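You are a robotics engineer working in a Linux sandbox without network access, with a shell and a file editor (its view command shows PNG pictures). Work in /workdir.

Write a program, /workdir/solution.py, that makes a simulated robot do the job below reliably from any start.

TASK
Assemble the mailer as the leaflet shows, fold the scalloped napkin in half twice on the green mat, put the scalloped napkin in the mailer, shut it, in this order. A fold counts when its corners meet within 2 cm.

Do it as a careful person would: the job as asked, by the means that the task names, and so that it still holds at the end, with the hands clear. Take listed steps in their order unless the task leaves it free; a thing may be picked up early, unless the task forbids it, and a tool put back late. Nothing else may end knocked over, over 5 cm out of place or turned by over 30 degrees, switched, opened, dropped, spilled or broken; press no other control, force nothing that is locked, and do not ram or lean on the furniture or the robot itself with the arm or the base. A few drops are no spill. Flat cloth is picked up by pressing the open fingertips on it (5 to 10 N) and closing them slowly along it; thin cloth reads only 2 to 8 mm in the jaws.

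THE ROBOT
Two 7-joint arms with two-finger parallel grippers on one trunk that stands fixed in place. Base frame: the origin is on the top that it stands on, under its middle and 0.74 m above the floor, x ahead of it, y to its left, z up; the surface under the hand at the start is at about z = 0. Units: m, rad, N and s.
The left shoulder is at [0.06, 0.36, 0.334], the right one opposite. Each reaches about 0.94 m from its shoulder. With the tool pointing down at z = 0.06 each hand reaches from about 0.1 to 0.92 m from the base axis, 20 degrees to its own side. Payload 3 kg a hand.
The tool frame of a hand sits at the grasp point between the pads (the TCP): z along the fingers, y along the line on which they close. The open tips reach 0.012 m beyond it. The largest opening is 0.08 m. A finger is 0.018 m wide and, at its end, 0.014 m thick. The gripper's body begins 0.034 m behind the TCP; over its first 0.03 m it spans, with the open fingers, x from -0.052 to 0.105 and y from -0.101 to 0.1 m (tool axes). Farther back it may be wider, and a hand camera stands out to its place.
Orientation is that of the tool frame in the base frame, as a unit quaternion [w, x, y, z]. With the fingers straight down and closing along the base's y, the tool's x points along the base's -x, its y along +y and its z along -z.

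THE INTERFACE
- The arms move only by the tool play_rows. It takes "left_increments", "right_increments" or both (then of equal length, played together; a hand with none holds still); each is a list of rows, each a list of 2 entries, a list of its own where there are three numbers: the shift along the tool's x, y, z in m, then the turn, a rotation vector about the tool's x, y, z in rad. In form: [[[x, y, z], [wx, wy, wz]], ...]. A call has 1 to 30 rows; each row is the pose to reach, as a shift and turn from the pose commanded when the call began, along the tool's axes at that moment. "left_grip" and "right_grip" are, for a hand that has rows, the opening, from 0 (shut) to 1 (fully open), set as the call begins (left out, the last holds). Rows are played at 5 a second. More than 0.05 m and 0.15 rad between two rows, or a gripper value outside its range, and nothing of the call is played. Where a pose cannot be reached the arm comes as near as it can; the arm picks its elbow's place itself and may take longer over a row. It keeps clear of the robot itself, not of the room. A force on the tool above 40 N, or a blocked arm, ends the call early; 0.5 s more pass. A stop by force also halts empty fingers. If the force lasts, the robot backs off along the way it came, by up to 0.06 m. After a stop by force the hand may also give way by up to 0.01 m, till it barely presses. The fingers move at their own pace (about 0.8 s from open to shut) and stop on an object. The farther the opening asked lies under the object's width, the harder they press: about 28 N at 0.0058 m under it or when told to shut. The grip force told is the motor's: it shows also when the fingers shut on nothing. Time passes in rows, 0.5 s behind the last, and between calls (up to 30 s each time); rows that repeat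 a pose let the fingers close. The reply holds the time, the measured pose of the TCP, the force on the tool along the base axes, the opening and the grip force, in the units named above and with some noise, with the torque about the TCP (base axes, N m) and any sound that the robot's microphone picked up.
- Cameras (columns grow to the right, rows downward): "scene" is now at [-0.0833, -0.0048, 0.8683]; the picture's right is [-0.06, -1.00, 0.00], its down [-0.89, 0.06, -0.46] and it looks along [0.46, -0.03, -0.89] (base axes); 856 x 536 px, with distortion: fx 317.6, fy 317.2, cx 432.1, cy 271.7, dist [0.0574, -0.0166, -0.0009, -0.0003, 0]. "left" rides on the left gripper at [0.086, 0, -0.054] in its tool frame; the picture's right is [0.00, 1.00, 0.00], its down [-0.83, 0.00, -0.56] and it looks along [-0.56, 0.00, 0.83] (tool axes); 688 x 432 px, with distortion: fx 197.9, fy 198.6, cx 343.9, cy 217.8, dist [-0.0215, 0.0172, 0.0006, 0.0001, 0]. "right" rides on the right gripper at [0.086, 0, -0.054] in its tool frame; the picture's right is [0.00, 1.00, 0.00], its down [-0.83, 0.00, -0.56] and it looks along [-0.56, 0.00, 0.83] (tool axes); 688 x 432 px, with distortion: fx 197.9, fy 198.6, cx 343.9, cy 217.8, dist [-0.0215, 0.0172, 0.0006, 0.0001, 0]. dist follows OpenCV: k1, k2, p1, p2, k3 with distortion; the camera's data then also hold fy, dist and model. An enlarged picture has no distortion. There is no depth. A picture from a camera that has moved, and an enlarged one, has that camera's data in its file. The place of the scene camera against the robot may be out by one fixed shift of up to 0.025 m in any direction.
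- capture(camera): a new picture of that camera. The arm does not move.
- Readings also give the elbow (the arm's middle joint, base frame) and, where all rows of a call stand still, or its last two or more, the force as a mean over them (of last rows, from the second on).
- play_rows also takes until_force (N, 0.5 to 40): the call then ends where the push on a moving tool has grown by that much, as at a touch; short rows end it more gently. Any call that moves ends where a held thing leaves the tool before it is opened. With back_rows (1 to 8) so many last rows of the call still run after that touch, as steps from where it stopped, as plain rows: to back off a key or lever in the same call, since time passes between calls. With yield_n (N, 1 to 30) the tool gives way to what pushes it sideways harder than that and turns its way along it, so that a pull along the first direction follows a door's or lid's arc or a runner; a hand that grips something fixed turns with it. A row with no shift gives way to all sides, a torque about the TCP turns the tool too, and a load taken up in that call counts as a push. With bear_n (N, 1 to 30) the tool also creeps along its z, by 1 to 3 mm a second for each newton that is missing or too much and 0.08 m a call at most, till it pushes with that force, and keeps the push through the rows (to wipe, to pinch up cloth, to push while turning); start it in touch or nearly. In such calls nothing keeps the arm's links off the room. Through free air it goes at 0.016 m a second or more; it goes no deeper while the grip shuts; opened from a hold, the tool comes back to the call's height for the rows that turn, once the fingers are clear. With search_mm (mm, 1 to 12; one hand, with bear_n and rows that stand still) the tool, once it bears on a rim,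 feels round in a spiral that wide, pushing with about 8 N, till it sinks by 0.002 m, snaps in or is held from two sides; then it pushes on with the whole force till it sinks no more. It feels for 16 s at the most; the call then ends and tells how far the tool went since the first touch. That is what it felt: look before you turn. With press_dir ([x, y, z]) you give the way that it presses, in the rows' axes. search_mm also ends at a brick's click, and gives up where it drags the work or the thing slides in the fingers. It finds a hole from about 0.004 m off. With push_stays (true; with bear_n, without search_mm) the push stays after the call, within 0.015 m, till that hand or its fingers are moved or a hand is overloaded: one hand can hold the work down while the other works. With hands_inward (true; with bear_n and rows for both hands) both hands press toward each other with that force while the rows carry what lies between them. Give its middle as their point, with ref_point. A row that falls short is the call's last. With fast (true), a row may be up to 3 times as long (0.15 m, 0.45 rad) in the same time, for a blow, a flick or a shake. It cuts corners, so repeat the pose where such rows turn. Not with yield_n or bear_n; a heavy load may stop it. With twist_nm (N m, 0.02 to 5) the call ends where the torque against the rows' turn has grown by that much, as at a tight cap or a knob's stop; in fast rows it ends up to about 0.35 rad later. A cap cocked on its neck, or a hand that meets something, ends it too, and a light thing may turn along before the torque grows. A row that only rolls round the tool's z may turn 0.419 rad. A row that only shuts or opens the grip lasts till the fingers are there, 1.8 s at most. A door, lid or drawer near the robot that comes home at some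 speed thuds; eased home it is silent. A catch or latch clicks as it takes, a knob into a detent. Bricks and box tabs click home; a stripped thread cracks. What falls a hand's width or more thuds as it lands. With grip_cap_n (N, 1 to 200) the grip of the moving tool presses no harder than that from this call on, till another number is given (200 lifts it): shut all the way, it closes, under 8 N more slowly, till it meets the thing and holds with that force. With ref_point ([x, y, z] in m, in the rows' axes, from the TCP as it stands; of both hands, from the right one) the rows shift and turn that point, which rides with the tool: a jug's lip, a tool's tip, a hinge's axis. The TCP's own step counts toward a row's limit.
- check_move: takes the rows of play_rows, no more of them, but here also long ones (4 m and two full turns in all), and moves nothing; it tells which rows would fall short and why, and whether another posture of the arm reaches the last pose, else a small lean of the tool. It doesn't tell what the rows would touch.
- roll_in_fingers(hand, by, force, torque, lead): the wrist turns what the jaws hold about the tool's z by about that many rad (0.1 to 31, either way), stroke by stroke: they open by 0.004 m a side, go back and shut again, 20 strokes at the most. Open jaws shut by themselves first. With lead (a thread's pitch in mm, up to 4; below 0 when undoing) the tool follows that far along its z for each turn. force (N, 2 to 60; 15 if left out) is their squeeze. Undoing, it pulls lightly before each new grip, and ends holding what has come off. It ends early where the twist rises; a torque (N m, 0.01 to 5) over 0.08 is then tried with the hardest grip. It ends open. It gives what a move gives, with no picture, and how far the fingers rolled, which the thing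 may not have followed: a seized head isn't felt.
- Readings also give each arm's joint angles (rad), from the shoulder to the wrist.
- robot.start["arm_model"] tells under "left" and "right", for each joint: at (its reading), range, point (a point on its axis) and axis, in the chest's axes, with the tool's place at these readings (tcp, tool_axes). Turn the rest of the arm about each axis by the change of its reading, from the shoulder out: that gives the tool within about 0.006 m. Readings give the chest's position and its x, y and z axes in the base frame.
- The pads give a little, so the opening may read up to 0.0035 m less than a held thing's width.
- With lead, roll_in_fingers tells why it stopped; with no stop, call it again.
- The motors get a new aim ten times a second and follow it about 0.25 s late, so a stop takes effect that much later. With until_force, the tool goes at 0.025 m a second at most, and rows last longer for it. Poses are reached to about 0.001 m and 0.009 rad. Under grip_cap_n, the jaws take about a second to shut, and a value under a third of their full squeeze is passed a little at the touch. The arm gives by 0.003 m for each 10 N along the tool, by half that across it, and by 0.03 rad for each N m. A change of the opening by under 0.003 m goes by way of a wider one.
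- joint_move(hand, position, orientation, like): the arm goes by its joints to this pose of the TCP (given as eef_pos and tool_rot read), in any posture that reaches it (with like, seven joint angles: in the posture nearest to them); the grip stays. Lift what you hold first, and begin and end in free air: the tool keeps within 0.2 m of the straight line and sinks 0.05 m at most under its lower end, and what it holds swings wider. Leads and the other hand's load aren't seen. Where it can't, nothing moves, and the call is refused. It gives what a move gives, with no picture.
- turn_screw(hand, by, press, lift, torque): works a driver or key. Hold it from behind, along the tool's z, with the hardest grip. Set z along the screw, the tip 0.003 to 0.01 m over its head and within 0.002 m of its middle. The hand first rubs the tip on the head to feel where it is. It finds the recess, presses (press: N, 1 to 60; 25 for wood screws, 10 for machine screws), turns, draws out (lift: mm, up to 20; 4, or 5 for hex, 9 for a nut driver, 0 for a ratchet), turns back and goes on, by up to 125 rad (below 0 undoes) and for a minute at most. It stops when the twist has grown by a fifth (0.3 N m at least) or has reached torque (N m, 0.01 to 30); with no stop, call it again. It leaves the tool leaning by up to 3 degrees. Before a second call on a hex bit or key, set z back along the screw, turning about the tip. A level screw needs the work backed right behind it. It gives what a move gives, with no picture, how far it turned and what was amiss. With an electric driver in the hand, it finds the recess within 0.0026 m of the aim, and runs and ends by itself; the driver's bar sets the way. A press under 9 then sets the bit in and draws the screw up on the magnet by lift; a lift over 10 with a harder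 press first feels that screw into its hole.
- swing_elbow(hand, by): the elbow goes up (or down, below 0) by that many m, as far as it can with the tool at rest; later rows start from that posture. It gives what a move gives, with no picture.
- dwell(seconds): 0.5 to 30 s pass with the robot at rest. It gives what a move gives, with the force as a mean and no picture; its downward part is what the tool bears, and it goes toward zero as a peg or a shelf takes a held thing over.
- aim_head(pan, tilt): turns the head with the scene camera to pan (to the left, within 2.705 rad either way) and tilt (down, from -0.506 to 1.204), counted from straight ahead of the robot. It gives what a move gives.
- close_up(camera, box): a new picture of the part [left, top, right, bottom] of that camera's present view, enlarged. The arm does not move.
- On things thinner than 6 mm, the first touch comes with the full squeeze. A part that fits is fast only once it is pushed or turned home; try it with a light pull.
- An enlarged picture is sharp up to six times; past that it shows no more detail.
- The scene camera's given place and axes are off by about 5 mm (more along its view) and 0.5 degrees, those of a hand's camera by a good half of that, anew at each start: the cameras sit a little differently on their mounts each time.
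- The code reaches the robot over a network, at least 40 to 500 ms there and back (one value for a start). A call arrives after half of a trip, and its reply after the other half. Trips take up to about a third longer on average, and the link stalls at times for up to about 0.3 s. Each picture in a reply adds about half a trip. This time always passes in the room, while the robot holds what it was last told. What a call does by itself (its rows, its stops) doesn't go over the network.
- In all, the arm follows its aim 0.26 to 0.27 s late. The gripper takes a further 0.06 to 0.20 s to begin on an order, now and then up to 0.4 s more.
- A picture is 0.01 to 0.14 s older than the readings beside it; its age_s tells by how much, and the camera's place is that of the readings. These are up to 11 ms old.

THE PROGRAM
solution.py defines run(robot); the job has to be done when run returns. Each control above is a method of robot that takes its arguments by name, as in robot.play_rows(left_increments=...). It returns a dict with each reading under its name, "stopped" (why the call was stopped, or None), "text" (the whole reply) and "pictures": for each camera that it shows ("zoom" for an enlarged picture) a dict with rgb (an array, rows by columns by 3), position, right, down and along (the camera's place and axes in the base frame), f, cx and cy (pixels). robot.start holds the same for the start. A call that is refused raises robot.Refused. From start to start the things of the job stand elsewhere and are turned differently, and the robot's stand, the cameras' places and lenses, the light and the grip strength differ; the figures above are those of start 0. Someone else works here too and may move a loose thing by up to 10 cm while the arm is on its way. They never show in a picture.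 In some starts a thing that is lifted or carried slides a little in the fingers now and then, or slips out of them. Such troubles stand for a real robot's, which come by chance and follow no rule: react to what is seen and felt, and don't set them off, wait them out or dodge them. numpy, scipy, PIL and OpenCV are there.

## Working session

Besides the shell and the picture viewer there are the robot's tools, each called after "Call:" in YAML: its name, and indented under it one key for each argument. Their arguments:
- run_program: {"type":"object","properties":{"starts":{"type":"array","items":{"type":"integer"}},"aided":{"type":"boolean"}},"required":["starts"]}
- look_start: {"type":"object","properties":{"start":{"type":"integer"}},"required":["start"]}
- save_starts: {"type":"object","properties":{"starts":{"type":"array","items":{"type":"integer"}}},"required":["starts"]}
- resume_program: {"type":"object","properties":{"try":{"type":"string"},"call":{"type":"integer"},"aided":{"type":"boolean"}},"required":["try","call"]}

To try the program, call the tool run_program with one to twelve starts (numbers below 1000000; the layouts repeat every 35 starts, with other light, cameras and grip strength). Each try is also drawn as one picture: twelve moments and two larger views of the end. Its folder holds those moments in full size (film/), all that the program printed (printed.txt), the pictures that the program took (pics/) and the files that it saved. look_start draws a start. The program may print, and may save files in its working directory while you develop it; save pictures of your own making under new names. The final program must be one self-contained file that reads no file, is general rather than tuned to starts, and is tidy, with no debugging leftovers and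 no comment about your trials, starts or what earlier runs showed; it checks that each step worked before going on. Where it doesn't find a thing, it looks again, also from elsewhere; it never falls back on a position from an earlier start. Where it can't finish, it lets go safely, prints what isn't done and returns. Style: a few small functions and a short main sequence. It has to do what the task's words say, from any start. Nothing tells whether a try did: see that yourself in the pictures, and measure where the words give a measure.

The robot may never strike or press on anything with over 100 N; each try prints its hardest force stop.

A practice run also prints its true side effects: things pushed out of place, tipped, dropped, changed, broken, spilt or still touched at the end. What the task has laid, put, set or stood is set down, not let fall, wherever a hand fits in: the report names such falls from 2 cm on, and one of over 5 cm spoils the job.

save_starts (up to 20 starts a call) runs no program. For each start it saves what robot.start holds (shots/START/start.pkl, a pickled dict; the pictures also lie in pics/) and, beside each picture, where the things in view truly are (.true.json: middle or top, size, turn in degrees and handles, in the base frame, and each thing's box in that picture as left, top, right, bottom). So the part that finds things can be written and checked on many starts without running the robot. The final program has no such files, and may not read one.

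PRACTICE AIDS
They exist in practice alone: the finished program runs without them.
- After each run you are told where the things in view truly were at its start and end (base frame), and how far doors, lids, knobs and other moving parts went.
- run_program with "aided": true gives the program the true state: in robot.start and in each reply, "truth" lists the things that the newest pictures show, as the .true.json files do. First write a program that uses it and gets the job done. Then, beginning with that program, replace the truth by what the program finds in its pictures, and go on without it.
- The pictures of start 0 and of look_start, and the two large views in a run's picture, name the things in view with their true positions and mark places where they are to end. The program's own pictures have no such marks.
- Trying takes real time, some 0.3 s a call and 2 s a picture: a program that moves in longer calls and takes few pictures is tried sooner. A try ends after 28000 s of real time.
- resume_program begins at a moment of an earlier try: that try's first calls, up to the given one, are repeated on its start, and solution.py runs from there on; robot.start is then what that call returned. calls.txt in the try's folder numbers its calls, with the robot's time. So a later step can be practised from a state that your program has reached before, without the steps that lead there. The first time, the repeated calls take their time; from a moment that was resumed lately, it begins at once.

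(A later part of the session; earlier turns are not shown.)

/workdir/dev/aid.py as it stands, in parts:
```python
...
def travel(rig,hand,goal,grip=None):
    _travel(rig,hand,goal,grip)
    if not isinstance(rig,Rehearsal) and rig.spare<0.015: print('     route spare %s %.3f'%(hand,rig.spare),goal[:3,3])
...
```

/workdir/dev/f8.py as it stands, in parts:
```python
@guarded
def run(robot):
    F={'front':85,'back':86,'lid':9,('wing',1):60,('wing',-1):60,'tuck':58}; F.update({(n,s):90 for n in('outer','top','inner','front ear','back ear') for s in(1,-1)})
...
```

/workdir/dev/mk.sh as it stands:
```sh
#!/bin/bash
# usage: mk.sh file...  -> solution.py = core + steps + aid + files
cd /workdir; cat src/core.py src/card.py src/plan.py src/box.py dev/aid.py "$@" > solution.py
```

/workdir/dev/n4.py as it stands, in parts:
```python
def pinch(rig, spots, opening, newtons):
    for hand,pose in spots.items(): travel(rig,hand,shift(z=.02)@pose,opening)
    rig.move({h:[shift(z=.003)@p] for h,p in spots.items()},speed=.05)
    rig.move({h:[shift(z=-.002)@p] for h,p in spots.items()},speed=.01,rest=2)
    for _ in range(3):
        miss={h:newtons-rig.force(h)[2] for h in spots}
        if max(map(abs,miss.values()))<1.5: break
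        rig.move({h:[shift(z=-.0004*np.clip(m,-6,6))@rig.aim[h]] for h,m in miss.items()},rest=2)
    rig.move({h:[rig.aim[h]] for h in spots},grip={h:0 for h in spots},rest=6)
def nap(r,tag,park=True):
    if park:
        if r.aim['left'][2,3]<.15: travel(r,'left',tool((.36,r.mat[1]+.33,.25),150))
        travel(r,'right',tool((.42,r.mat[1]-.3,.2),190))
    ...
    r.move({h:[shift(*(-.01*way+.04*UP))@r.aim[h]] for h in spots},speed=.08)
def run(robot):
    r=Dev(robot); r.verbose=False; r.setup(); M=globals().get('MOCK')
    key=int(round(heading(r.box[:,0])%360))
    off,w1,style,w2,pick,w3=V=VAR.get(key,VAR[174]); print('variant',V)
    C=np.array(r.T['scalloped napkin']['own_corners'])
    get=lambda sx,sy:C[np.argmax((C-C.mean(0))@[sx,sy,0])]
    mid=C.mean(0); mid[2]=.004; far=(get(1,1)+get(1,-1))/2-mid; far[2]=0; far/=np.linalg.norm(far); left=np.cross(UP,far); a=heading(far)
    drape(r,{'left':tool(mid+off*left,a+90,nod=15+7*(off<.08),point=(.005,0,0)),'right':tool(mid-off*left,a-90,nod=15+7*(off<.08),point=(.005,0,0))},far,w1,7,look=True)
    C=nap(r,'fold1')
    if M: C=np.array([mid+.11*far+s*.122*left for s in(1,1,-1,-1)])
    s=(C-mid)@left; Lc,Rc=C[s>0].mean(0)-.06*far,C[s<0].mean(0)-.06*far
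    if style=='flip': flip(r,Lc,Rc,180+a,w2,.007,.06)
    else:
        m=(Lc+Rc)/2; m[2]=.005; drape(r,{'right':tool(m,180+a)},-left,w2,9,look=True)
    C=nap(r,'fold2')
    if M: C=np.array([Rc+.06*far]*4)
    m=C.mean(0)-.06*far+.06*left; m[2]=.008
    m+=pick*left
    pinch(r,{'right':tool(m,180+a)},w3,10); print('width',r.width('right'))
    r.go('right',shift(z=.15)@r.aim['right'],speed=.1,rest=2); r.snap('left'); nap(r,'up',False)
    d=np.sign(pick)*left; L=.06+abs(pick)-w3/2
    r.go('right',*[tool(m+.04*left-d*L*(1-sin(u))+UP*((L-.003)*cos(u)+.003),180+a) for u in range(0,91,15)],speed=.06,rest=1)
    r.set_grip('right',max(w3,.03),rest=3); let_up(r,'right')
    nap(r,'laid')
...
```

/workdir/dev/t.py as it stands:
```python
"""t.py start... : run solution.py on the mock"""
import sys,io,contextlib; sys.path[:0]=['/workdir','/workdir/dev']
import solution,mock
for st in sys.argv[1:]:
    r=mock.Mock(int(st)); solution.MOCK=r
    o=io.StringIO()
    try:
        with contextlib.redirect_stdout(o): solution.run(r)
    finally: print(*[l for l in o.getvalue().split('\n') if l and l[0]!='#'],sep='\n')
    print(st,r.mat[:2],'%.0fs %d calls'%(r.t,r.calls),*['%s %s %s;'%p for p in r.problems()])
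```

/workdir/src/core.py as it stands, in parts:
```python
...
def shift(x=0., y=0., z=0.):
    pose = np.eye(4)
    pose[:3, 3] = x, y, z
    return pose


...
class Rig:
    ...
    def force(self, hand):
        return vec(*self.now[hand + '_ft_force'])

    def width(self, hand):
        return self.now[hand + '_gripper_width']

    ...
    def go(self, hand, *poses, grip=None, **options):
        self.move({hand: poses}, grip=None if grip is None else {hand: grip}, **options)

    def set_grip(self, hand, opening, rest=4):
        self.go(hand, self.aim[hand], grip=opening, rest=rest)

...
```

View /workdir/runs/053_start0/film.png

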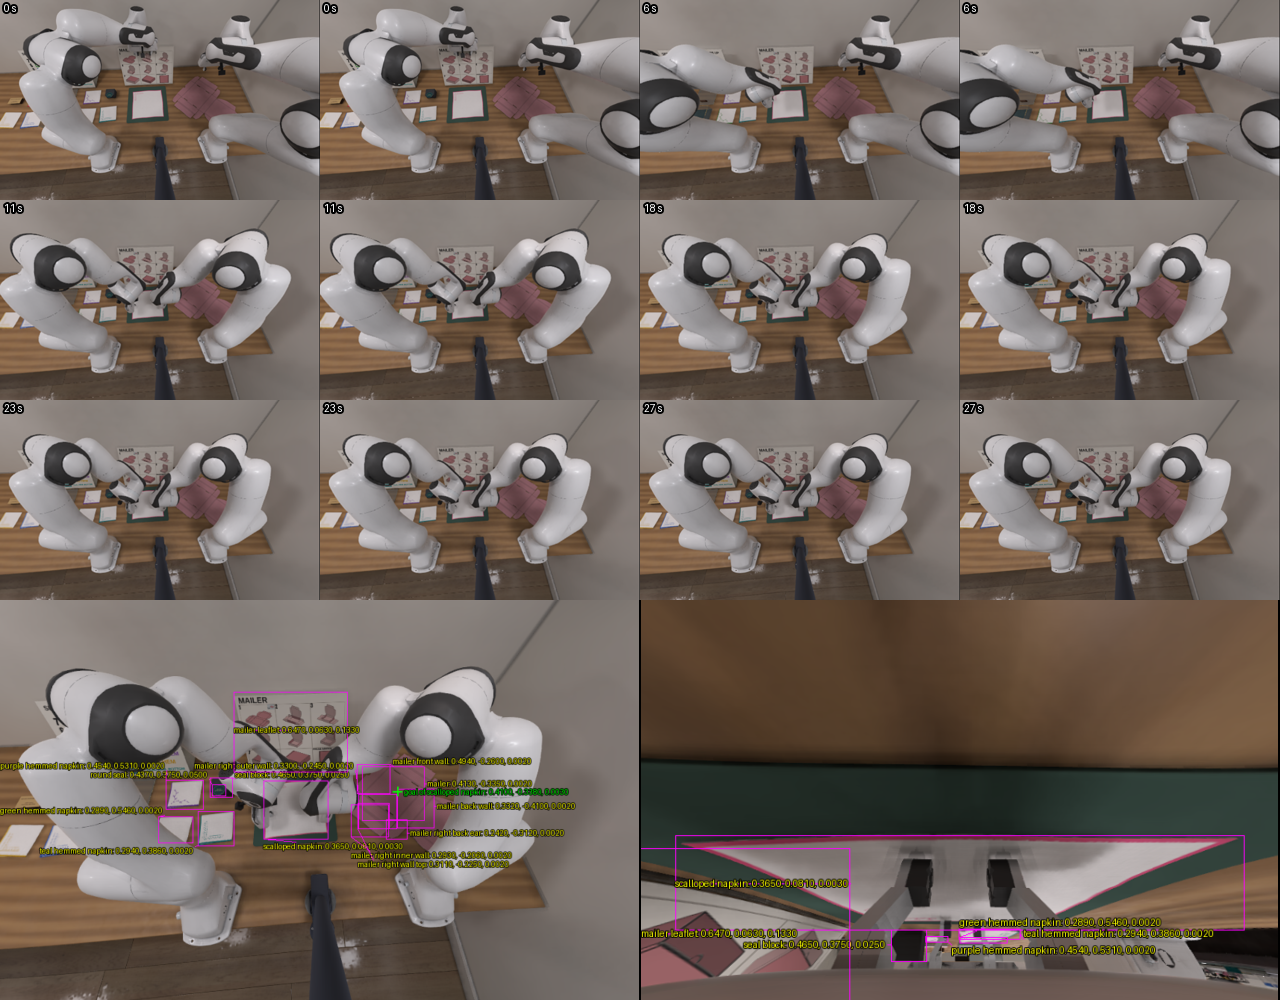

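```bash
cd /workdir; python3 - <<'E'
s=open('dev/n4.py').read()
s=s.replace("nod=15+7*(off<.08),point=(.005,0,0)","nod=nod,point=(.0085*np.sign(nod),0,0)")
s=s.replace("off,w1,style","nod,n1,off,w1,style").replace("far,w1,7,look","far,w1,n1,look")
s=s.replace("shift(z=-.002)@p] for h,p in spots.items()},speed=.01,rest=2)","shift(z=-.0003)@p] for h,p in spots.items()},speed=.01,rest=3); say(rig,spots)")
s=s.replace("""-.0004*np.clip(m,-6,6))@rig.aim[h]] for h,m in miss.items()},rest=2)""","""-.0003*np.clip(m,-5,5))@rig.aim[h]] for h,m in miss.items()},rest=3); say(rig,spots)""")
s=s.replace("grip={h:0 for h in spots},rest=6)","grip={h:0 for h in spots},rest=6); say(rig,spots); print()")
s=s.replace("def run(robot)","@guarded\ndef run(robot)")
s="def say(r,spots): print(*['%s%.1f/%.1f w%.1f'%(h[0],1000*(r.aim[h]-spots[h])[2,3],r.force(h)[2],1000*r.width(h)) for h in spots],end=' | ')\n"+s
s=s[:s.index('VAR=')]+'''VAR={174:(0,7,.10,.035,'flip',.04,0,.05),133:(0,5,.105,.03,'ridge',.04,0,.08),161:(6,5,.09,.04,'ridge',.06,.045,.04),200:(15,3,.085,.025,'flip',.03,-.045,.04),
     216:(0,5,.10,.035,'ridge',.03,.055,.04),204:(0,7,.10,.045,'flip',.05,-.055,.05)}
'''
open('dev/n4.py','w').write(s)
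E
dev/mk.sh dev/n4.py; python3 dev/t.py 12 0 21 25 22 4 2>&1 | grep calls | cut -c1-220
```

```text
12 [0.37 0.18] 105s 52 calls travel:7 l joint4 0.02; travel:10 l joint4 0.037; drape:7 l joint4 0.04;
0 [0.37 0.08] 106s 53 calls travel:9 l leaflet -0.009;
21 [0.37 0.08] 107s 52 calls pinch:7 arms bulge/bulge 0.016; pinch:8 arms bulge/bulge 0.015; via:0 arms bulge/bulge 0.015; drape:6 arms bulge/bulge 0.015; drape:7 arms bulge/bulge 0.016;
25 [0.37 0.08] 105s 50 calls
22 [0.37 0.28] 111s 52 calls travel:7 l joint4 0.02; travel:9 arms bulge/wrist 0.01; travel:10 l reach -0.009; travel:10 l joint4 0.02; travel:10 arms bulge/wrist 0.01; pinch:2 arms bulge/wrist 0.0; pinch:3 arms bulge/wr
4 [0.32 0.13] 106s 52 calls travel:7 l joint4 0.039; travel:10 l reach -0.003; travel:10 l joint4 0.02; travel:9 r leaflet 0.018;
```

```bash
cd /workdir; python3 - <<'E'
s=open('dev/n4.py').read()
s=s[:s.index('VAR=')]+'''VAR={174:0,133:(0,7,.10,.035,'flip',.04,0,.05),114:(0,5,.105,.03,'ridge',.04,0,.08),161:(6,5,.095,.04,'ridge',.06,.045,.04),200:(15,3,.085,.025,'flip',.03,-.045,.04),
     273:(0,5,.10,.035,'ridge',.03,.055,.04)}
'''
open('dev/n4.py','w').write(s)
E
dev/mk.sh dev/n4.py; python3 dev/t.py 0 1 21 25 20 2>&1 | grep calls | cut -c1-220
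```

```text
0 [0.37 0.08] 101s 52 calls travel:9 l leaflet -0.008;
1 [0.37 0.03] 107s 53 calls via:0 l leaflet 0.019; via:0 r leaflet 0.016;
21 [0.37 0.08] 107s 52 calls
25 [0.37 0.08] 105s 50 calls
20 [0.32 0.03] 108s 52 calls
```

Call:
run_program:
  starts: [0,1,21,25,20]
  aided: true

```text
start 0: the program ran to its end; ended at 20 s after 11 calls; force stops 2, the hardest at 40 N; side effects: post napkin is still touched; picture: runs/054_start0/film.png
truly, at the start (base frame, m): mailer middle [0.413, -0.335, 0.002], turned 133.0 degrees; scalloped napkin middle [0.366, 0.079, 0.003], its own corners [[0.237, 0.201, 0.004], [0.243, -0.044, 0.004], [0.49, -0.039, 0.004], [0.484, 0.205, 0.004]], 100% lying open; green mat top [0.37, 0.08, 0.003], turned -90.0 degrees; mailer inside top [0.41, -0.338, 0.003], turned 133.0 degrees; mailer leaflet middle [0.647, 0.063, 0.133], turned -90.0 degrees; mailer left outer wall middle [0.497, -0.425, 0.002], turned to 0.0 degrees (shut 90.0, open 0.0); mailer front wall middle [0.494, -0.26, 0.002], turned to 0.0 degrees (shut 90.0, open 0.0); mailer back wall middle [0.332, -0.41, 0.002], turned to -0.0 degrees (shut 90.0, open 0.0); mailer left wall top middle [0.515, -0.445, 0.002], turned to 0.0 degrees (shut 90.0, open 0.0); mailer right outer wall middle [0.33, -0.245, 0.002], turned to 0.0 degrees (shut 90.0, open 0.0); mailer left inner wall middle [0.534, -0.464, 0.002], turned to 0.0 degrees (shut 90.0, open 0.0); mailer left front ear middle [0.584, -0.358, 0.002], turned to -0.0 degrees (shut 90.0, open 0.0); mailer left back ear middle [0.425, -0.507, 0.002], turned to 0.0 degrees (shut 90.0, open 0.0); mailer right wall top middle [0.311, -0.225, 0.002], turned to 0.0 degrees (shut 90.0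, open 0.0); mailer right front ear middle [0.402, -0.163, 0.002], turned to -0.0 degrees (shut 90.0, open 0.0); mailer right back ear middle [0.242, -0.312, 0.002], turned to 0.0 degrees (shut 90.0, open 0.0)
truly, at the end (base frame, m): mailer middle [0.413, -0.335, 0.002], turned 133.0 degrees; scalloped napkin middle [0.366, 0.079, 0.003], its own corners [[0.238, 0.201, 0.004], [0.243, -0.044, 0.004], [0.49, -0.039, 0.004], [0.483, 0.205, 0.004]], 100% lying open; green mat top [0.37, 0.08, 0.003], turned -90.0 degrees; mailer inside top [0.41, -0.338, 0.003], turned 133.0 degrees; mailer right front ear middle [0.402, -0.163, 0.002], turned to -0.0 degrees (shut 90.0, open 0.0); mailer right inner wall middle [0.293, -0.206, 0.002], turned to 0.0 degrees (shut 90.0, open 0.0); round seal middle [0.437, 0.375, 0.05], turned -90.0 degrees; mailer right wall top middle [0.311, -0.225, 0.002], turned to 0.0 degrees (shut 90.0, open 0.0); teal hemmed napkin middle [0.294, 0.386, 0.002], its own corners [[0.229, 0.443, 0.001], [0.228, 0.438, 0.002], [0.233, 0.439, 0.003], [0.234, 0.441, 0.003]], 27% lying open; seal block middle [0.465, 0.375, 0.025], turned -90.0 degrees; mailer right outer wall middle [0.33, -0.245, 0.002], turned to 0.0 degrees (shut 90.0, open 0.0); mailer front wall middle [0.494, -0.26, 0.002], turned to 0.0 degrees (shut 90.0, open 0.0); mailer leaflet middle [0.647, 0.063, 0.133], turned -90.0 degrees; mailer right back ear middle [0.242, -0.312, 0.002], turned to 0.0 degrees (shut 90.0, open 0.0); purple hemmed napkin middle [0.454, 0.531, 0.002], its own corners [[0.391, 0.591, 0.001], [0.39, 0.585, 0.002], [0.395, 0.586, 0.003], [0.396, 0.588, 0.003]], 27% lying open; green hemmed napkin middle [0.289, 0.546, 0.002], its own corners [[0.231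, 0.61, 0.001], [0.229, 0.604, 0.002], [0.234, 0.605, 0.003], [0.235, 0.607, 0.003]], 27% lying open
truly, parts that move: mailer left outer wall turns from 90 (shut) to 0 (open) degrees: 0 at the start, 0 to 0 on the way, 0 at the end; mailer front wall turns from 90 (shut) to 0 (open) degrees: 0 at the start, 0 to 0 on the way, 0 at the end; mailer back wall turns from 90 (shut) to 0 (open) degrees: -0 at the start, -0 to -0 on the way, -0 at the end; mailer left wall top turns from 90 (shut) to 0 (open) degrees: 0 at the start, 0 to 0 on the way, 0 at the end; mailer right outer wall turns from 90 (shut) to 0 (open) degrees: 0 at the start, 0 to 0 on the way, 0 at the end; mailer left inner wall turns from 90 (shut) to 0 (open) degrees: 0 at the start, 0 to 0 on the way, 0 at the end; mailer left front ear turns from 90 (shut) to 0 (open) degrees: -0 at the start, -0 to -0 on the way, -0 at the end; mailer left back ear turns from 90 (shut) to 0 (open) degrees: 0 at the start, 0 to 0 on the way, 0 at the end
variant (0, 7, 0.1, 0.035, 'flip', 0.04, 0, 0.05)
#2 4s jm l dq 0.06 
     route spare left -0.002 [0.3617 0.1807 0.0364]
#5 10s jm r dq 0.03 
l-0.3/-0.5 w34.8 r-0.3/0.4 w34.6 | l-1.8/2.7 w34.7 r-1.8/2.6 w34.5 | #10 17s pinch:7 M=(413,-335,2,133,0) L[1,-1,0] w35
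     !! stopped in row 4 (left hand): the force on the tool passed its limit at 40 N (the readings are from after the stop); the commanded pose is now the measured one
#11 19s pinch:7 L[1,0,2] w35 R[-1,-1,1] w35
     !! stopped in row 2 (left hand): the force on the tool passed its limit at 40 N (the readings are from after the stop); the commanded pose is now the measured one
FAILED a move was stopped: stopped in row 2 (left hand): the force on the tool passed its limit at 40 N (the readings are from after the stop); the commanded pose is now the measured one

start 1: the program ran to its end; ended at 16 s after 10 calls; force stops 2, the hardest at 40 N; side effects: post napkin is still touched; picture: runs/054_start1/film.png
truly, at the start (base frame, m): mailer middle [0.314, -0.428, 0.002], turned 114.0 degrees; scalloped napkin middle [0.366, 0.029, 0.003], its own corners [[0.238, 0.151, 0.004], [0.244, -0.094, 0.004], [0.49, -0.089, 0.004], [0.484, 0.155, 0.004]], 100% lying open; green mat top [0.37, 0.03, 0.003], turned -90.0 degrees; mailer inside top [0.31, -0.429, 0.003], turned 114.0 degrees; mailer leaflet middle [0.628, 0.073, 0.133], turned -91.0 degrees; mailer front wall middle [0.415, -0.384, 0.002], turned to 0.0 degrees (shut 90.0, open 0.0); mailer right outer wall middle [0.265, -0.316, 0.002], turned to 0.0 degrees (shut 90.0, open 0.0); mailer right front ear middle [0.361, -0.261, 0.002], turned to -0.0 degrees (shut 90.0, open 0.0); mailer left outer wall middle [0.363, -0.54, 0.002], turned to 0.0 degrees (shut 90.0, open 0.0); mailer right wall top middle [0.254, -0.29, 0.002], turned to 0.0 degrees (shut 90.0, open 0.0); mailer left front ear middle [0.468, -0.507, 0.002], turned to -0.0 degrees (shut 90.0, open 0.0); mailer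 back wall middle [0.213, -0.472, 0.002], turned to -0.0 degrees (shut 90.0, open 0.0); mailer left wall top middle [0.374, -0.565, 0.002], turned to 0.0 degrees (shut 90.0, open 0.0); mailer right inner wall middle [0.243, -0.266, 0.002], turned to 0.0 degrees (shut 90.0, open 0.0); mailer left inner wall middle [0.385, -0.59, 0.002], turned to 0.0 degrees (shut 90.0, open 0.0); mailer right back ear middle [0.16, -0.349, 0.002], turned to 0.0 degrees (shut 90.0, open 0.0)
truly, at the end (base frame, m): mailer middle [0.314, -0.428, 0.002], turned 114.0 degrees; scalloped napkin middle [0.366, 0.03, 0.003], its own corners [[0.237, 0.151, 0.004], [0.244, -0.093, 0.004], [0.49, -0.088, 0.004], [0.483, 0.156, 0.004]], 100% lying open; green mat top [0.37, 0.03, 0.003], turned -90.0 degrees; mailer inside top [0.31, -0.429, 0.003], turned 114.0 degrees; mailer right front ear middle [0.361, -0.261, 0.002], turned to -0.0 degrees (shut 90.0, open 0.0); round seal middle [0.437, 0.325, 0.05], turned -90.0 degrees; teal hemmed napkin middle [0.294, 0.336, 0.002], its own corners [[0.229, 0.393, 0.001], [0.228, 0.388, 0.002], [0.233, 0.389, 0.003], [0.234, 0.391, 0.003]], 27% lying open; seal block middle [0.465, 0.325, 0.025], turned -90.0 degrees; mailer right inner wall middle [0.243, -0.266, 0.002], turned to 0.0 degrees (shut 90.0, open 0.0); mailer right wall top middle [0.254, -0.29, 0.002], turned to 0.0 degrees (shut 90.0, open 0.0); mailer right outer wall middle [0.265, -0.316, 0.002], turned to 0.0 degrees (shut 90.0, open 0.0); mailer leaflet middle [0.628, 0.073, 0.133], turned -91.0 degrees; mailer front wall middle [0.415, -0.384, 0.002], turned to 0.0 degrees (shut 90.0, open 0.0); mailer right back ear middle [0.16, -0.349, 0.002], turned to 0.0 degrees (shut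 90.0, open 0.0); purple hemmed napkin middle [0.454, 0.481, 0.002], its own corners [[0.391, 0.541, 0.001], [0.39, 0.535, 0.002], [0.395, 0.536, 0.003], [0.396, 0.538, 0.003]], 27% lying open; green hemmed napkin middle [0.289, 0.496, 0.002], its own corners [[0.231, 0.56, 0.001], [0.229, 0.554, 0.002], [0.234, 0.555, 0.003], [0.235, 0.557, 0.003]], 27% lying open
truly, parts that move: mailer front wall turns from 90 (shut) to 0 (open) degrees: 0 at the start, 0 to 0 on the way, 0 at the end; mailer right outer wall turns from 90 (shut) to 0 (open) degrees: 0 at the start, 0 to 0 on the way, 0 at the end; mailer right front ear turns from 90 (shut) to 0 (open) degrees: -0 at the start, -0 to -0 on the way, -0 at the end; mailer left outer wall turns from 90 (shut) to 0 (open) degrees: 0 at the start, 0 to 0 on the way, 0 at the end; mailer right wall top turns from 90 (shut) to 0 (open) degrees: 0 at the start, 0 to 0 on the way, 0 at the end; mailer left front ear turns from 90 (shut) to 0 (open) degrees: -0 at the start, -0 to -0 on the way, -0 at the end; mailer back wall turns from 90 (shut) to 0 (open) degrees: -0 at the start, -0 to -0 on the way, -0 at the end; mailer left wall top turns from 90 (shut) to 0 (open) degrees: 0 at the start, 0 to 0 on the way, 0 at the end
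variant (0, 5, 0.105, 0.03, 'ridge', 0.04, 0, 0.08)
#2 5s jm l dq 0.03 
#5 10s jm r dq 0.02 
l-0.3/0.8 w29.9 r-0.3/0.0 w30.5 | #9 14s pinch:7 M=(314,-428,2,114,0) R[0,0,2] w30
     !! stopped in row 3 (right hand): the force on the tool passed its limit at 40 N (the readings are from after the stop); the commanded pose is now the measured one
#10 16s pinch:7 R[-5,-2,16] w30
     !! stopped in row 2 (right hand): the force on the tool passed its limit at 40 N (the readings are from after the stop); the commanded pose is now the measured one
FAILED a move was stopped: stopped in row 2 (right hand): the force on the tool passed its limit at 40 N (the readings are from after the stop); the commanded pose is now the measured one

start 21: the program ran to its end; ended at 24 s after 13 calls; force stops 3, the hardest at 40 N; side effects: post napkin is still touched; picture: runs/054_start21/film.png
truly, at the start (base frame, m): mailer middle [0.24, -0.337, 0.002], turned 161.0 degrees; scalloped napkin middle [0.366, 0.079, 0.003], its own corners [[0.237, 0.201, 0.004], [0.243, -0.044, 0.004], [0.49, -0.039, 0.004], [0.484, 0.205, 0.004]], 100% lying open; green mat top [0.37, 0.08, 0.003], turned -90.0 degrees; mailer inside top [0.238, -0.341, 0.003], turned 161.0 degrees; mailer left back ear middle [0.331, -0.484, 0.002], turned to 0.0 degrees (shut 90.0, open 0.0); mailer left inner wall middle [0.407, -0.394, 0.002], turned to 0.0 degrees (shut 90.0, open 0.0); mailer left wall top middle [0.381, -0.386, 0.002], turned to 0.0 degrees (shut 90.0, open 0.0); mailer left outer wall middle [0.355, -0.377, 0.002], turned to 0.0 degrees (shut 90.0, open 0.0); mailer leaflet middle [0.632, 0.108, 0.133], turned -90.0 degrees; mailer left lid wing middle [0.266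, -0.584, 0.002], turned to 0.0 degrees (shut 90.0, open 0.0); mailer back wall middle [0.204, -0.442, 0.002], turned to -0.0 degrees (shut 90.0, open 0.0); mailer left front ear middle [0.402, -0.277, 0.002], turned to -0.0 degrees (shut 90.0, open 0.0); mailer lid middle [0.168, -0.545, 0.002], turned to 0.0 degrees (shut 90.0, open 0.0); mailer front wall middle [0.275, -0.233, 0.002], turned to 0.0 degrees (shut 90.0, open 0.0); mailer right outer wall middle [0.124, -0.297, 0.002], turned to 0.0 degrees (shut 90.0, open 0.0); mailer right wall top middle [0.098, -0.289, 0.002], turned to 0.0 degrees (shut 90.0, open 0.0)
truly, at the end (base frame, m): mailer middle [0.24, -0.337, 0.002], turned 161.0 degrees; scalloped napkin middle [0.366, 0.079, 0.003], its own corners [[0.237, 0.201, 0.004], [0.244, -0.044, 0.004], [0.49, -0.039, 0.004], [0.483, 0.205, 0.004]], 100% lying open; green mat top [0.37, 0.08, 0.003], turned -90.0 degrees; mailer inside top [0.238, -0.341, 0.003], turned 161.0 degrees; round seal middle [0.437, 0.375, 0.05], turned -90.0 degrees; seal block middle [0.465, 0.375, 0.025], turned -90.0 degrees; teal hemmed napkin middle [0.294, 0.386, 0.002], its own corners [[0.229, 0.443, 0.001], [0.228, 0.438, 0.002], [0.233, 0.439, 0.003], [0.234, 0.441, 0.003]], 27% lying open; mailer front wall middle [0.275, -0.233, 0.002], turned to 0.0 degrees (shut 90.0, open 0.0); mailer left front ear middle [0.402, -0.277, 0.002], turned to -0.0 degrees (shut 90.0, open 0.0); mailer leaflet middle [0.632, 0.108, 0.133], turned -90.0 degrees; mailer right front ear middle [0.148, -0.19, 0.002], turned to -0.0 degrees (shut 90.0, open 0.0); mailer left outer wall middle [0.355, -0.377, 0.002], turned to 0.0 degrees (shut 90.0, open 0.0); purple hemmed napkin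 middle [0.454, 0.531, 0.002], its own corners [[0.391, 0.591, 0.001], [0.39, 0.585, 0.002], [0.395, 0.586, 0.003], [0.396, 0.588, 0.003]], 27% lying open; mailer right outer wall middle [0.124, -0.297, 0.002], turned to 0.0 degrees (shut 90.0, open 0.0); mailer left wall top middle [0.381, -0.386, 0.002], turned to 0.0 degrees (shut 90.0, open 0.0); green hemmed napkin middle [0.289, 0.546, 0.002], its own corners [[0.231, 0.61, 0.001], [0.229, 0.604, 0.002], [0.234, 0.605, 0.003], [0.235, 0.607, 0.003]], 27% lying open
truly, parts that move: mailer left back ear turns from 90 (shut) to 0 (open) degrees: 0 at the start, 0 to 0 on the way, 0 at the end; mailer left inner wall turns from 90 (shut) to 0 (open) degrees: 0 at the start, 0 to 0 on the way, 0 at the end; mailer left wall top turns from 90 (shut) to 0 (open) degrees: 0 at the start, 0 to 0 on the way, 0 at the end; mailer left outer wall turns from 90 (shut) to 0 (open) degrees: 0 at the start, 0 to 0 on the way, 0 at the end; mailer left lid wing turns from 90 (shut) to 0 (open) degrees: 0 at the start, 0 to 0 on the way, 0 at the end; mailer back wall turns from 90 (shut) to 0 (open) degrees: -0 at the start, -0 to -0 on the way, -0 at the end; mailer left front ear turns from 90 (shut) to 0 (open) degrees: -0 at the start, -0 to -0 on the way, -0 at the end; mailer lid turns from 90 (shut) to 0 (open) degrees: 0 at the start, 0 to 0 on the way, 0 at the end
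variant (6, 5, 0.095, 0.04, 'ridge', 0.06, 0.045, 0.04)
#2 5s jm l dq 0.09 
#5 11s jm r dq 0.01 
#8 16s pinch:3 M=(240,-337,2,161,0) L[-1,0,9] w40 R[-1,1,3] w40
     !! stopped in row 5 (left hand): the force on the tool passed its limit at 40 N (the readings are from after the stop); the commanded pose is now the measured one
l-0.3/0.6 w40.2 r-0.3/1.3 w39.9 | l-1.6/0.4 w40.2 r-1.4/4.4 w39.9 | #12 22s pinch:7 L[-1,1,1] w40
     !! stopped in row 4 (left hand): the force on the tool passed its limit at 40 N (the readings are from after the stop); the commanded pose is now the measured one
#13 24s pinch:7 L[-1,0,-1] w40 R[0,0,2] w40
     !! stopped in row 2 (left hand): the force on the tool passed its limit at 40 N (the readings are from after the stop); the commanded pose is now the measured one
FAILED a move was stopped: stopped in row 2 (left hand): the force on the tool passed its limit at 40 N (the readings are from after the stop); the commanded pose is now the measured one

start 25: the program ran to its end; ended at 114 s after 54 calls; force stops 0; side effects: none; picture: runs/054_start25/film.png
truly, at the start (base frame, m): mailer middle [0.304, -0.308, 0.002], turned -160.0 degrees; scalloped napkin middle [0.366, 0.079, 0.003], its own corners [[0.237, 0.201, 0.004], [0.243, -0.044, 0.004], [0.49, -0.039, 0.004], [0.484, 0.205, 0.004]], 100% lying open; green mat top [0.37, 0.08, 0.003], turned -90.0 degrees; mailer inside top [0.305, -0.312, 0.003], turned -160.0 degrees; mailer leaflet middle [0.641, 0.123, 0.133], turned -89.0 degrees; mailer left back ear middle [0.467, -0.365, 0.002], turned to 0.0 degrees (shut 90.0, open 0.0); mailer back wall middle [0.342, -0.412, 0.002], turned to -0.0 degrees (shut 90.0, open 0.0); mailer left outer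 wall middle [0.419, -0.267, 0.002], turned to 0.0 degrees (shut 90.0, open 0.0); mailer left wall top middle [0.445, -0.257, 0.002], turned to 0.0 degrees (shut 90.0, open 0.0); mailer left inner wall middle [0.47, -0.248, 0.002], turned to 0.0 degrees (shut 90.0, open 0.0); mailer left lid wing middle [0.479, -0.484, 0.002], turned to 0.0 degrees (shut 90.0, open 0.0); mailer lid middle [0.379, -0.515, 0.002], turned to 0.0 degrees (shut 90.0, open 0.0); mailer left front ear middle [0.392, -0.16, 0.002], turned to -0.0 degrees (shut 90.0, open 0.0); mailer front wall middle [0.266, -0.205, 0.002], turned to 0.0 degrees (shut 90.0, open 0.0); mailer right back ear middle [0.215, -0.457, 0.002], turned to 0.0 degrees (shut 90.0, open 0.0); mailer right outer wall middle [0.189, -0.35, 0.002], turned to 0.0 degrees (shut 90.0, open 0.0)
truly, at the end (base frame, m): mailer middle [0.304, -0.308, 0.002], turned -160.0 degrees; scalloped napkin middle [0.397, 0.049, 0.009], its own corners [[0.463, -0.004, 0.02], [0.42, -0.03, 0.004], [0.452, -0.002, 0.004], [0.457, -0.005, 0.012]], 26% lying open; green mat top [0.37, 0.08, 0.003], turned -90.0 degrees; mailer inside top [0.305, -0.312, 0.003], turned -160.0 degrees; mailer left wall top middle [0.445, -0.257, 0.002], turned to 0.0 degrees (shut 90.0, open 0.0); mailer left outer wall middle [0.419, -0.267, 0.002], turned to 0.0 degrees (shut 90.0, open 0.0); mailer left inner wall middle [0.47, -0.248, 0.002], turned to 0.0 degrees (shut 90.0, open 0.0); mailer left front ear middle [0.392, -0.16, 0.002], turned to -0.0 degrees (shut 90.0, open 0.0); round seal middle [0.437, 0.375, 0.05], turned -90.0 degrees; mailer left back ear middle [0.467, -0.365, 0.002], turned to 0.0 degrees (shut 90.0, open 0.0); seal block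 middle [0.465, 0.375, 0.025], turned -90.0 degrees; mailer front wall middle [0.266, -0.205, 0.002], turned to 0.0 degrees (shut 90.0, open 0.0); teal hemmed napkin middle [0.294, 0.386, 0.002], its own corners [[0.229, 0.443, 0.001], [0.228, 0.438, 0.002], [0.233, 0.439, 0.003], [0.234, 0.441, 0.003]], 27% lying open; mailer back wall middle [0.342, -0.412, 0.002], turned to -0.0 degrees (shut 90.0, open 0.0); purple hemmed napkin middle [0.454, 0.531, 0.002], its own corners [[0.391, 0.591, 0.001], [0.39, 0.585, 0.002], [0.395, 0.586, 0.003], [0.396, 0.588, 0.003]], 27% lying open; green hemmed napkin middle [0.289, 0.546, 0.002], its own corners [[0.231, 0.61, 0.001], [0.229, 0.604, 0.002], [0.234, 0.605, 0.003], [0.235, 0.607, 0.003]], 27% lying open
truly, parts that move: mailer left back ear turns from 90 (shut) to 0 (open) degrees: 0 at the start, 0 to 0 on the way, 0 at the end; mailer back wall turns from 90 (shut) to 0 (open) degrees: -0 at the start, -0 to -0 on the way, -0 at the end; mailer left outer wall turns from 90 (shut) to 0 (open) degrees: 0 at the start, 0 to 0 on the way, 0 at the end; mailer left wall top turns from 90 (shut) to 0 (open) degrees: 0 at the start, 0 to 0 on the way, 0 at the end; mailer left inner wall turns from 90 (shut) to 0 (open) degrees: 0 at the start, 0 to 0 on the way, 0 at the end; mailer left lid wing turns from 90 (shut) to 0 (open) degrees: 0 at the start, 0 to 0 on the way, 0 at the end; mailer lid turns from 90 (shut) to 0 (open) degrees: 0 at the start, 0 to 0 on the way, 0 at the end; mailer left front ear turns from 90 (shut) to 0 (open) degrees: -0 at the start, -0 to -0 on the way, -0 at the end
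variant (15, 3, 0.085, 0.025, 'flip', 0.03, -0.045, 0.04)
#2 6s jm l dq 0.04 
#5 12s jm r dq 0.03 
l-0.3/0.8 w24.3 r-0.3/0.7 w24.8 | l-1.0/3.0 w24.3 r-1.0/2.6 w24.8 | l-1.0/4.9 w1.9 r-1.0/3.0 w1.8 | 
#17 44s jm l dq 0.01 
#19 48s jm r dq 0.02 
fold1 [[91, 124, 4], [94, -120, 4], [94, -120, 5], [86, 125, 5]] 0.49 0.021
#22 53s jm r dq 0.01 
r-0.3/1.0 w29.9 | r-1.8/1.6 w30.0 | r-3.3/5.3 w30.1 | r-4.4/6.8 w30.2 | r-4.4/7.3 w2.8 | 
#33 77s jm r dq 0.01 
fold2 [[95, -110, 21], [93, -109, 4], [94, -108, 5], [90, -119, 16]] 0.25 0.022
#37 82s jm r dq 0.02 
r-0.3/-1.0 w40.1 | r-1.8/0.0 w40.1 | r-3.3/0.2 w40.1 | r-4.8/3.4 w40.1 | r-4.8/2.9 w3.3 | 
width 0.0033
up [[88, -115, 176], [81, -172, 34], [78, -126, 152], [83, -119, 169]] 0.13 0.176
#52 112s jm r dq 0.01 
laid [[93, -84, 20], [50, -110, 4], [82, -82, 4], [87, -85, 12]] 0.26 0.024

start 20: the program ran to its end; ended at 17 s after 11 calls; force stops 2, the hardest at 40 N; side effects: post napkin is still touched; picture: runs/054_start20/film.png
truly, at the start (base frame, m): mailer middle [0.293, -0.359, 0.002], turned -87.0 degrees; scalloped napkin middle [0.316, 0.029, 0.003], its own corners [[0.188, 0.151, 0.004], [0.194, -0.094, 0.004], [0.44, -0.089, 0.004], [0.434, 0.155, 0.004]], 100% lying open; green mat top [0.32, 0.03, 0.003], turned -90.0 degrees; mailer inside top [0.297, -0.358, 0.003], turned -87.0 degrees; mailer leaflet middle [0.595, 0.052, 0.133], turned -90.0 degrees; mailer right back ear middle [0.409, -0.487, 0.002], turned to 0.0 degrees (shut 90.0, open 0.0); mailer right lid wing middle [0.523, -0.451, 0.002], turned to 0.0 degrees (shut 90.0, open 0.0); mailer back wall middle [0.403, -0.353, 0.002], turned to -0.0 degrees (shut 90.0, open 0.0); mailer right outer wall middle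 [0.299, -0.481, 0.002], turned to 0.0 degrees (shut 90.0, open 0.0); mailer right wall top middle [0.301, -0.508, 0.002], turned to 0.0 degrees (shut 90.0, open 0.0); mailer lid middle [0.512, -0.347, 0.002], turned to 0.0 degrees (shut 90.0, open 0.0); mailer right inner wall middle [0.302, -0.535, 0.002], turned to 0.0 degrees (shut 90.0, open 0.0); mailer left lid wing middle [0.512, -0.242, 0.002], turned to 0.0 degrees (shut 90.0, open 0.0); mailer left back ear middle [0.395, -0.219, 0.002], turned to 0.0 degrees (shut 90.0, open 0.0); mailer tuck flap middle [0.617, -0.342, 0.002], turned to 0.0 degrees (shut 90.0, open 0.0); mailer left inner wall middle [0.284, -0.182, 0.002], turned to 0.0 degrees (shut 90.0, open 0.0)
truly, at the end (base frame, m): mailer middle [0.293, -0.359, 0.002], turned -87.0 degrees; scalloped napkin middle [0.316, 0.029, 0.003], its own corners [[0.188, 0.15, 0.004], [0.193, -0.094, 0.004], [0.439, -0.09, 0.004], [0.434, 0.155, 0.004]], 100% lying open; green mat top [0.32, 0.03, 0.003], turned -90.0 degrees; mailer inside top [0.297, -0.358, 0.003], turned -87.0 degrees; mailer left inner wall middle [0.284, -0.182, 0.002], turned to 0.0 degrees (shut 90.0, open 0.0); mailer left wall top middle [0.285, -0.209, 0.002], turned to 0.0 degrees (shut 90.0, open 0.0); mailer left back ear middle [0.395, -0.219, 0.002], turned to 0.0 degrees (shut 90.0, open 0.0); mailer left outer wall middle [0.287, -0.236, 0.002], turned to 0.0 degrees (shut 90.0, open 0.0); round seal middle [0.387, 0.325, 0.05], turned -90.0 degrees; mailer left front ear middle [0.177, -0.231, 0.002], turned to -0.0 degrees (shut 90.0, open 0.0); teal hemmed napkin middle [0.244, 0.336, 0.002], its own corners [[0.179, 0.393, 0.001], [0.178, 0.388, 0.002], [0.183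, 0.389, 0.003], [0.184, 0.391, 0.003]], 27% lying open; seal block middle [0.415, 0.325, 0.025], turned -90.0 degrees; mailer left lid wing middle [0.512, -0.242, 0.002], turned to 0.0 degrees (shut 90.0, open 0.0); mailer leaflet middle [0.595, 0.052, 0.133], turned -90.0 degrees; mailer back wall middle [0.403, -0.353, 0.002], turned to -0.0 degrees (shut 90.0, open 0.0); mailer front wall middle [0.183, -0.364, 0.002], turned to 0.0 degrees (shut 90.0, open 0.0)
truly, parts that move: mailer right back ear turns from 90 (shut) to 0 (open) degrees: 0 at the start, 0 to 0 on the way, 0 at the end; mailer right lid wing turns from 90 (shut) to 0 (open) degrees: 0 at the start, 0 to 0 on the way, 0 at the end; mailer back wall turns from 90 (shut) to 0 (open) degrees: -0 at the start, -0 to -0 on the way, -0 at the end; mailer right outer wall turns from 90 (shut) to 0 (open) degrees: 0 at the start, 0 to 0 on the way, 0 at the end; mailer right wall top turns from 90 (shut) to 0 (open) degrees: 0 at the start, 0 to 0 on the way, 0 at the end; mailer lid turns from 90 (shut) to 0 (open) degrees: 0 at the start, 0 to 0 on the way, 0 at the end; mailer right inner wall turns from 90 (shut) to 0 (open) degrees: 0 at the start, 0 to 0 on the way, 0 at the end; mailer left lid wing turns from 90 (shut) to 0 (open) degrees: 0 at the start, 0 to 0 on the way, 0 at the end
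variant (0, 5, 0.1, 0.035, 'ridge', 0.03, 0.055, 0.04)
#2 4s jm l dq 0.01 
#5 10s jm r dq 0.01 
l-0.3/18.5 w34.8 r-0.3/5.7 w35.3 | l1.2/-0.7 w34.8 r-0.1/0.1 w35.5 | #10 16s pinch:7 M=(293,-359,2,-87,0)
     !! stopped in row 1 (right hand): the force on the tool passed its limit at 40 N (the readings are from after the stop); the commanded pose is now the measured one
#11 18s pinch:7 R[0,1,2] w36
     !! stopped in row 2 (right hand): the force on the tool passed its limit at 40 N (the readings are from after the stop); the commanded pose is now the measured one
FAILED a move was stopped: stopped in row 2 (right hand): the force on the tool passed its limit at 40 N (the readings are from after the stop); the commanded pose is now the measured one
```

```bash
cd /workdir; cat > dev/m.py <<'E'
import sys,glob,re,os
from PIL import Image,ImageDraw
# m.py [rNN[_start]] cols width pattern... -> /tmp/a.png
a=sys.argv[1:]
runs=sorted(glob.glob('/workdir/runs/*'),key=lambda d:int(os.path.basename(d).split('_')[0]))
ds=runs[-1:]
if a[0].startswith('r'):
    n,*st=a[0][1:].split('_'); ds=[r for r in runs if int(os.path.basename(r).split('_')[0])==int(n) and (not st or r.split('start')[-1] in st)]; a=a[1:]
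cols,w=int(a[0]),int(a[1]); fs=[]
for d in ds:
  for p in a[2:]:
    p,*sl=p.split('@'); f=sorted(glob.glob(f'{d}/{p}' if '/' in p or p.endswith('.png') else f'{d}/pics/*{p}*.png'))
    fs+=eval('f[%s]'%sl[0]) if sl else f
ims=[Image.open(f).convert('RGB') for f in fs]
ims=[i.resize((w,int(i.height*w/i.width)),Image.LANCZOS) for i in ims]
h=max(i.height for i in ims); W=Image.new('RGB',(cols*w,h*((len(ims)+cols-1)//cols)))
for k,(i,f) in enumerate(zip(ims,fs)):
    i=i.point(lambda v:255*(v/255)**0.75); ImageDraw.Draw(i).text((3,3),f.split('start')[-1].split('/')[0]+' '+os.path.basename(f),fill=(255,255,0)); W.paste(i,((k%cols)*w,(k//cols)*h))
W.save('/tmp/a.png'); print(ds[0],len(fs))
E
python3 dev/m.py r54_25 3 450 zoom left@1:
```

```text
/workdir/runs/054_start25 6
```

View /tmp/a.png

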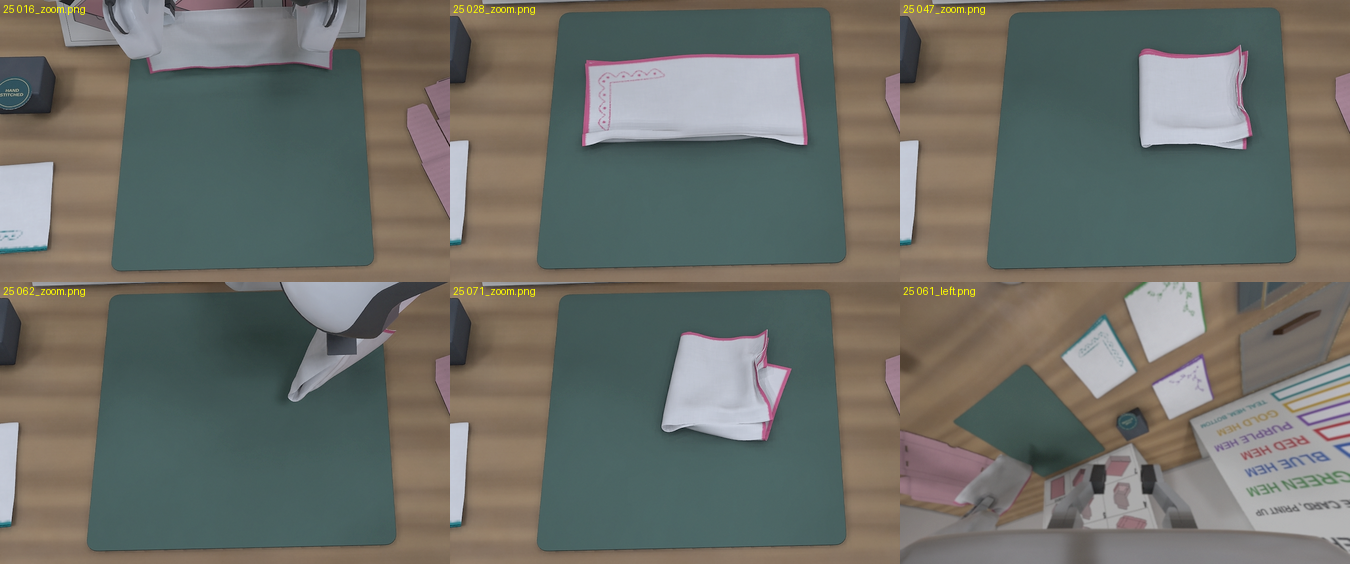

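```bash
cd /workdir; python3 - <<'E'
s=open('dev/n4.py').read()
a=s.index('def pinch'); b=s.index('def nap')
s=s[:a]+'''def pinch(rig, spots, opening, newtons):
    for hand,pose in spots.items(): travel(rig,hand,shift(z=.02)@pose,opening)
    for hand,pose in spots.items():
        rig.go(hand,shift(z=.002)@pose,speed=.05)
        rig.go(hand,shift(z=-.0005)@pose,speed=.01,rest=3); say(rig,{hand:pose})
        for _ in range(6):
            miss=newtons-rig.force(hand)[2]
            if miss<1: break
            rig.go(hand,shift(z=-.0003*min(miss,7))@rig.aim[hand],rest=3); say(rig,{hand:pose})
        rig.set_grip(hand,0,rest=6); say(rig,{hand:pose}); print()
        rig.go(hand,shift(z=.002)@pose)
'''+s[b:]
s=s[:s.index('VAR=')]+'''VAR={174:0,133:(15,4,.085,.025,'ridge',.03,0,.05),114:(0,5,.105,.03,'ridge',.04,0,.08),161:(10,5,.09,.03,'ridge',.05,.04,.04),200:(15,5,.085,.02,'ridge',.025,.05,.04),
     273:(0,4,.10,.025,'flip',.04,0,.035)}
'''
open('dev/n4.py','w').write(s)
E
dev/mk.sh dev/n4.py; python3 dev/t.py 0 1 21 25 20 2>&1 | grep calls | cut -c1-220
```

```text
0 [0.37 0.08] 143s 73 calls
1 [0.37 0.03] 142s 75 calls via:0 l leaflet 0.019; via:0 r leaflet 0.016;
21 [0.37 0.08] 143s 74 calls
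25 [0.37 0.08] 144s 73 calls
20 [0.32 0.03] 138s 74 calls
```

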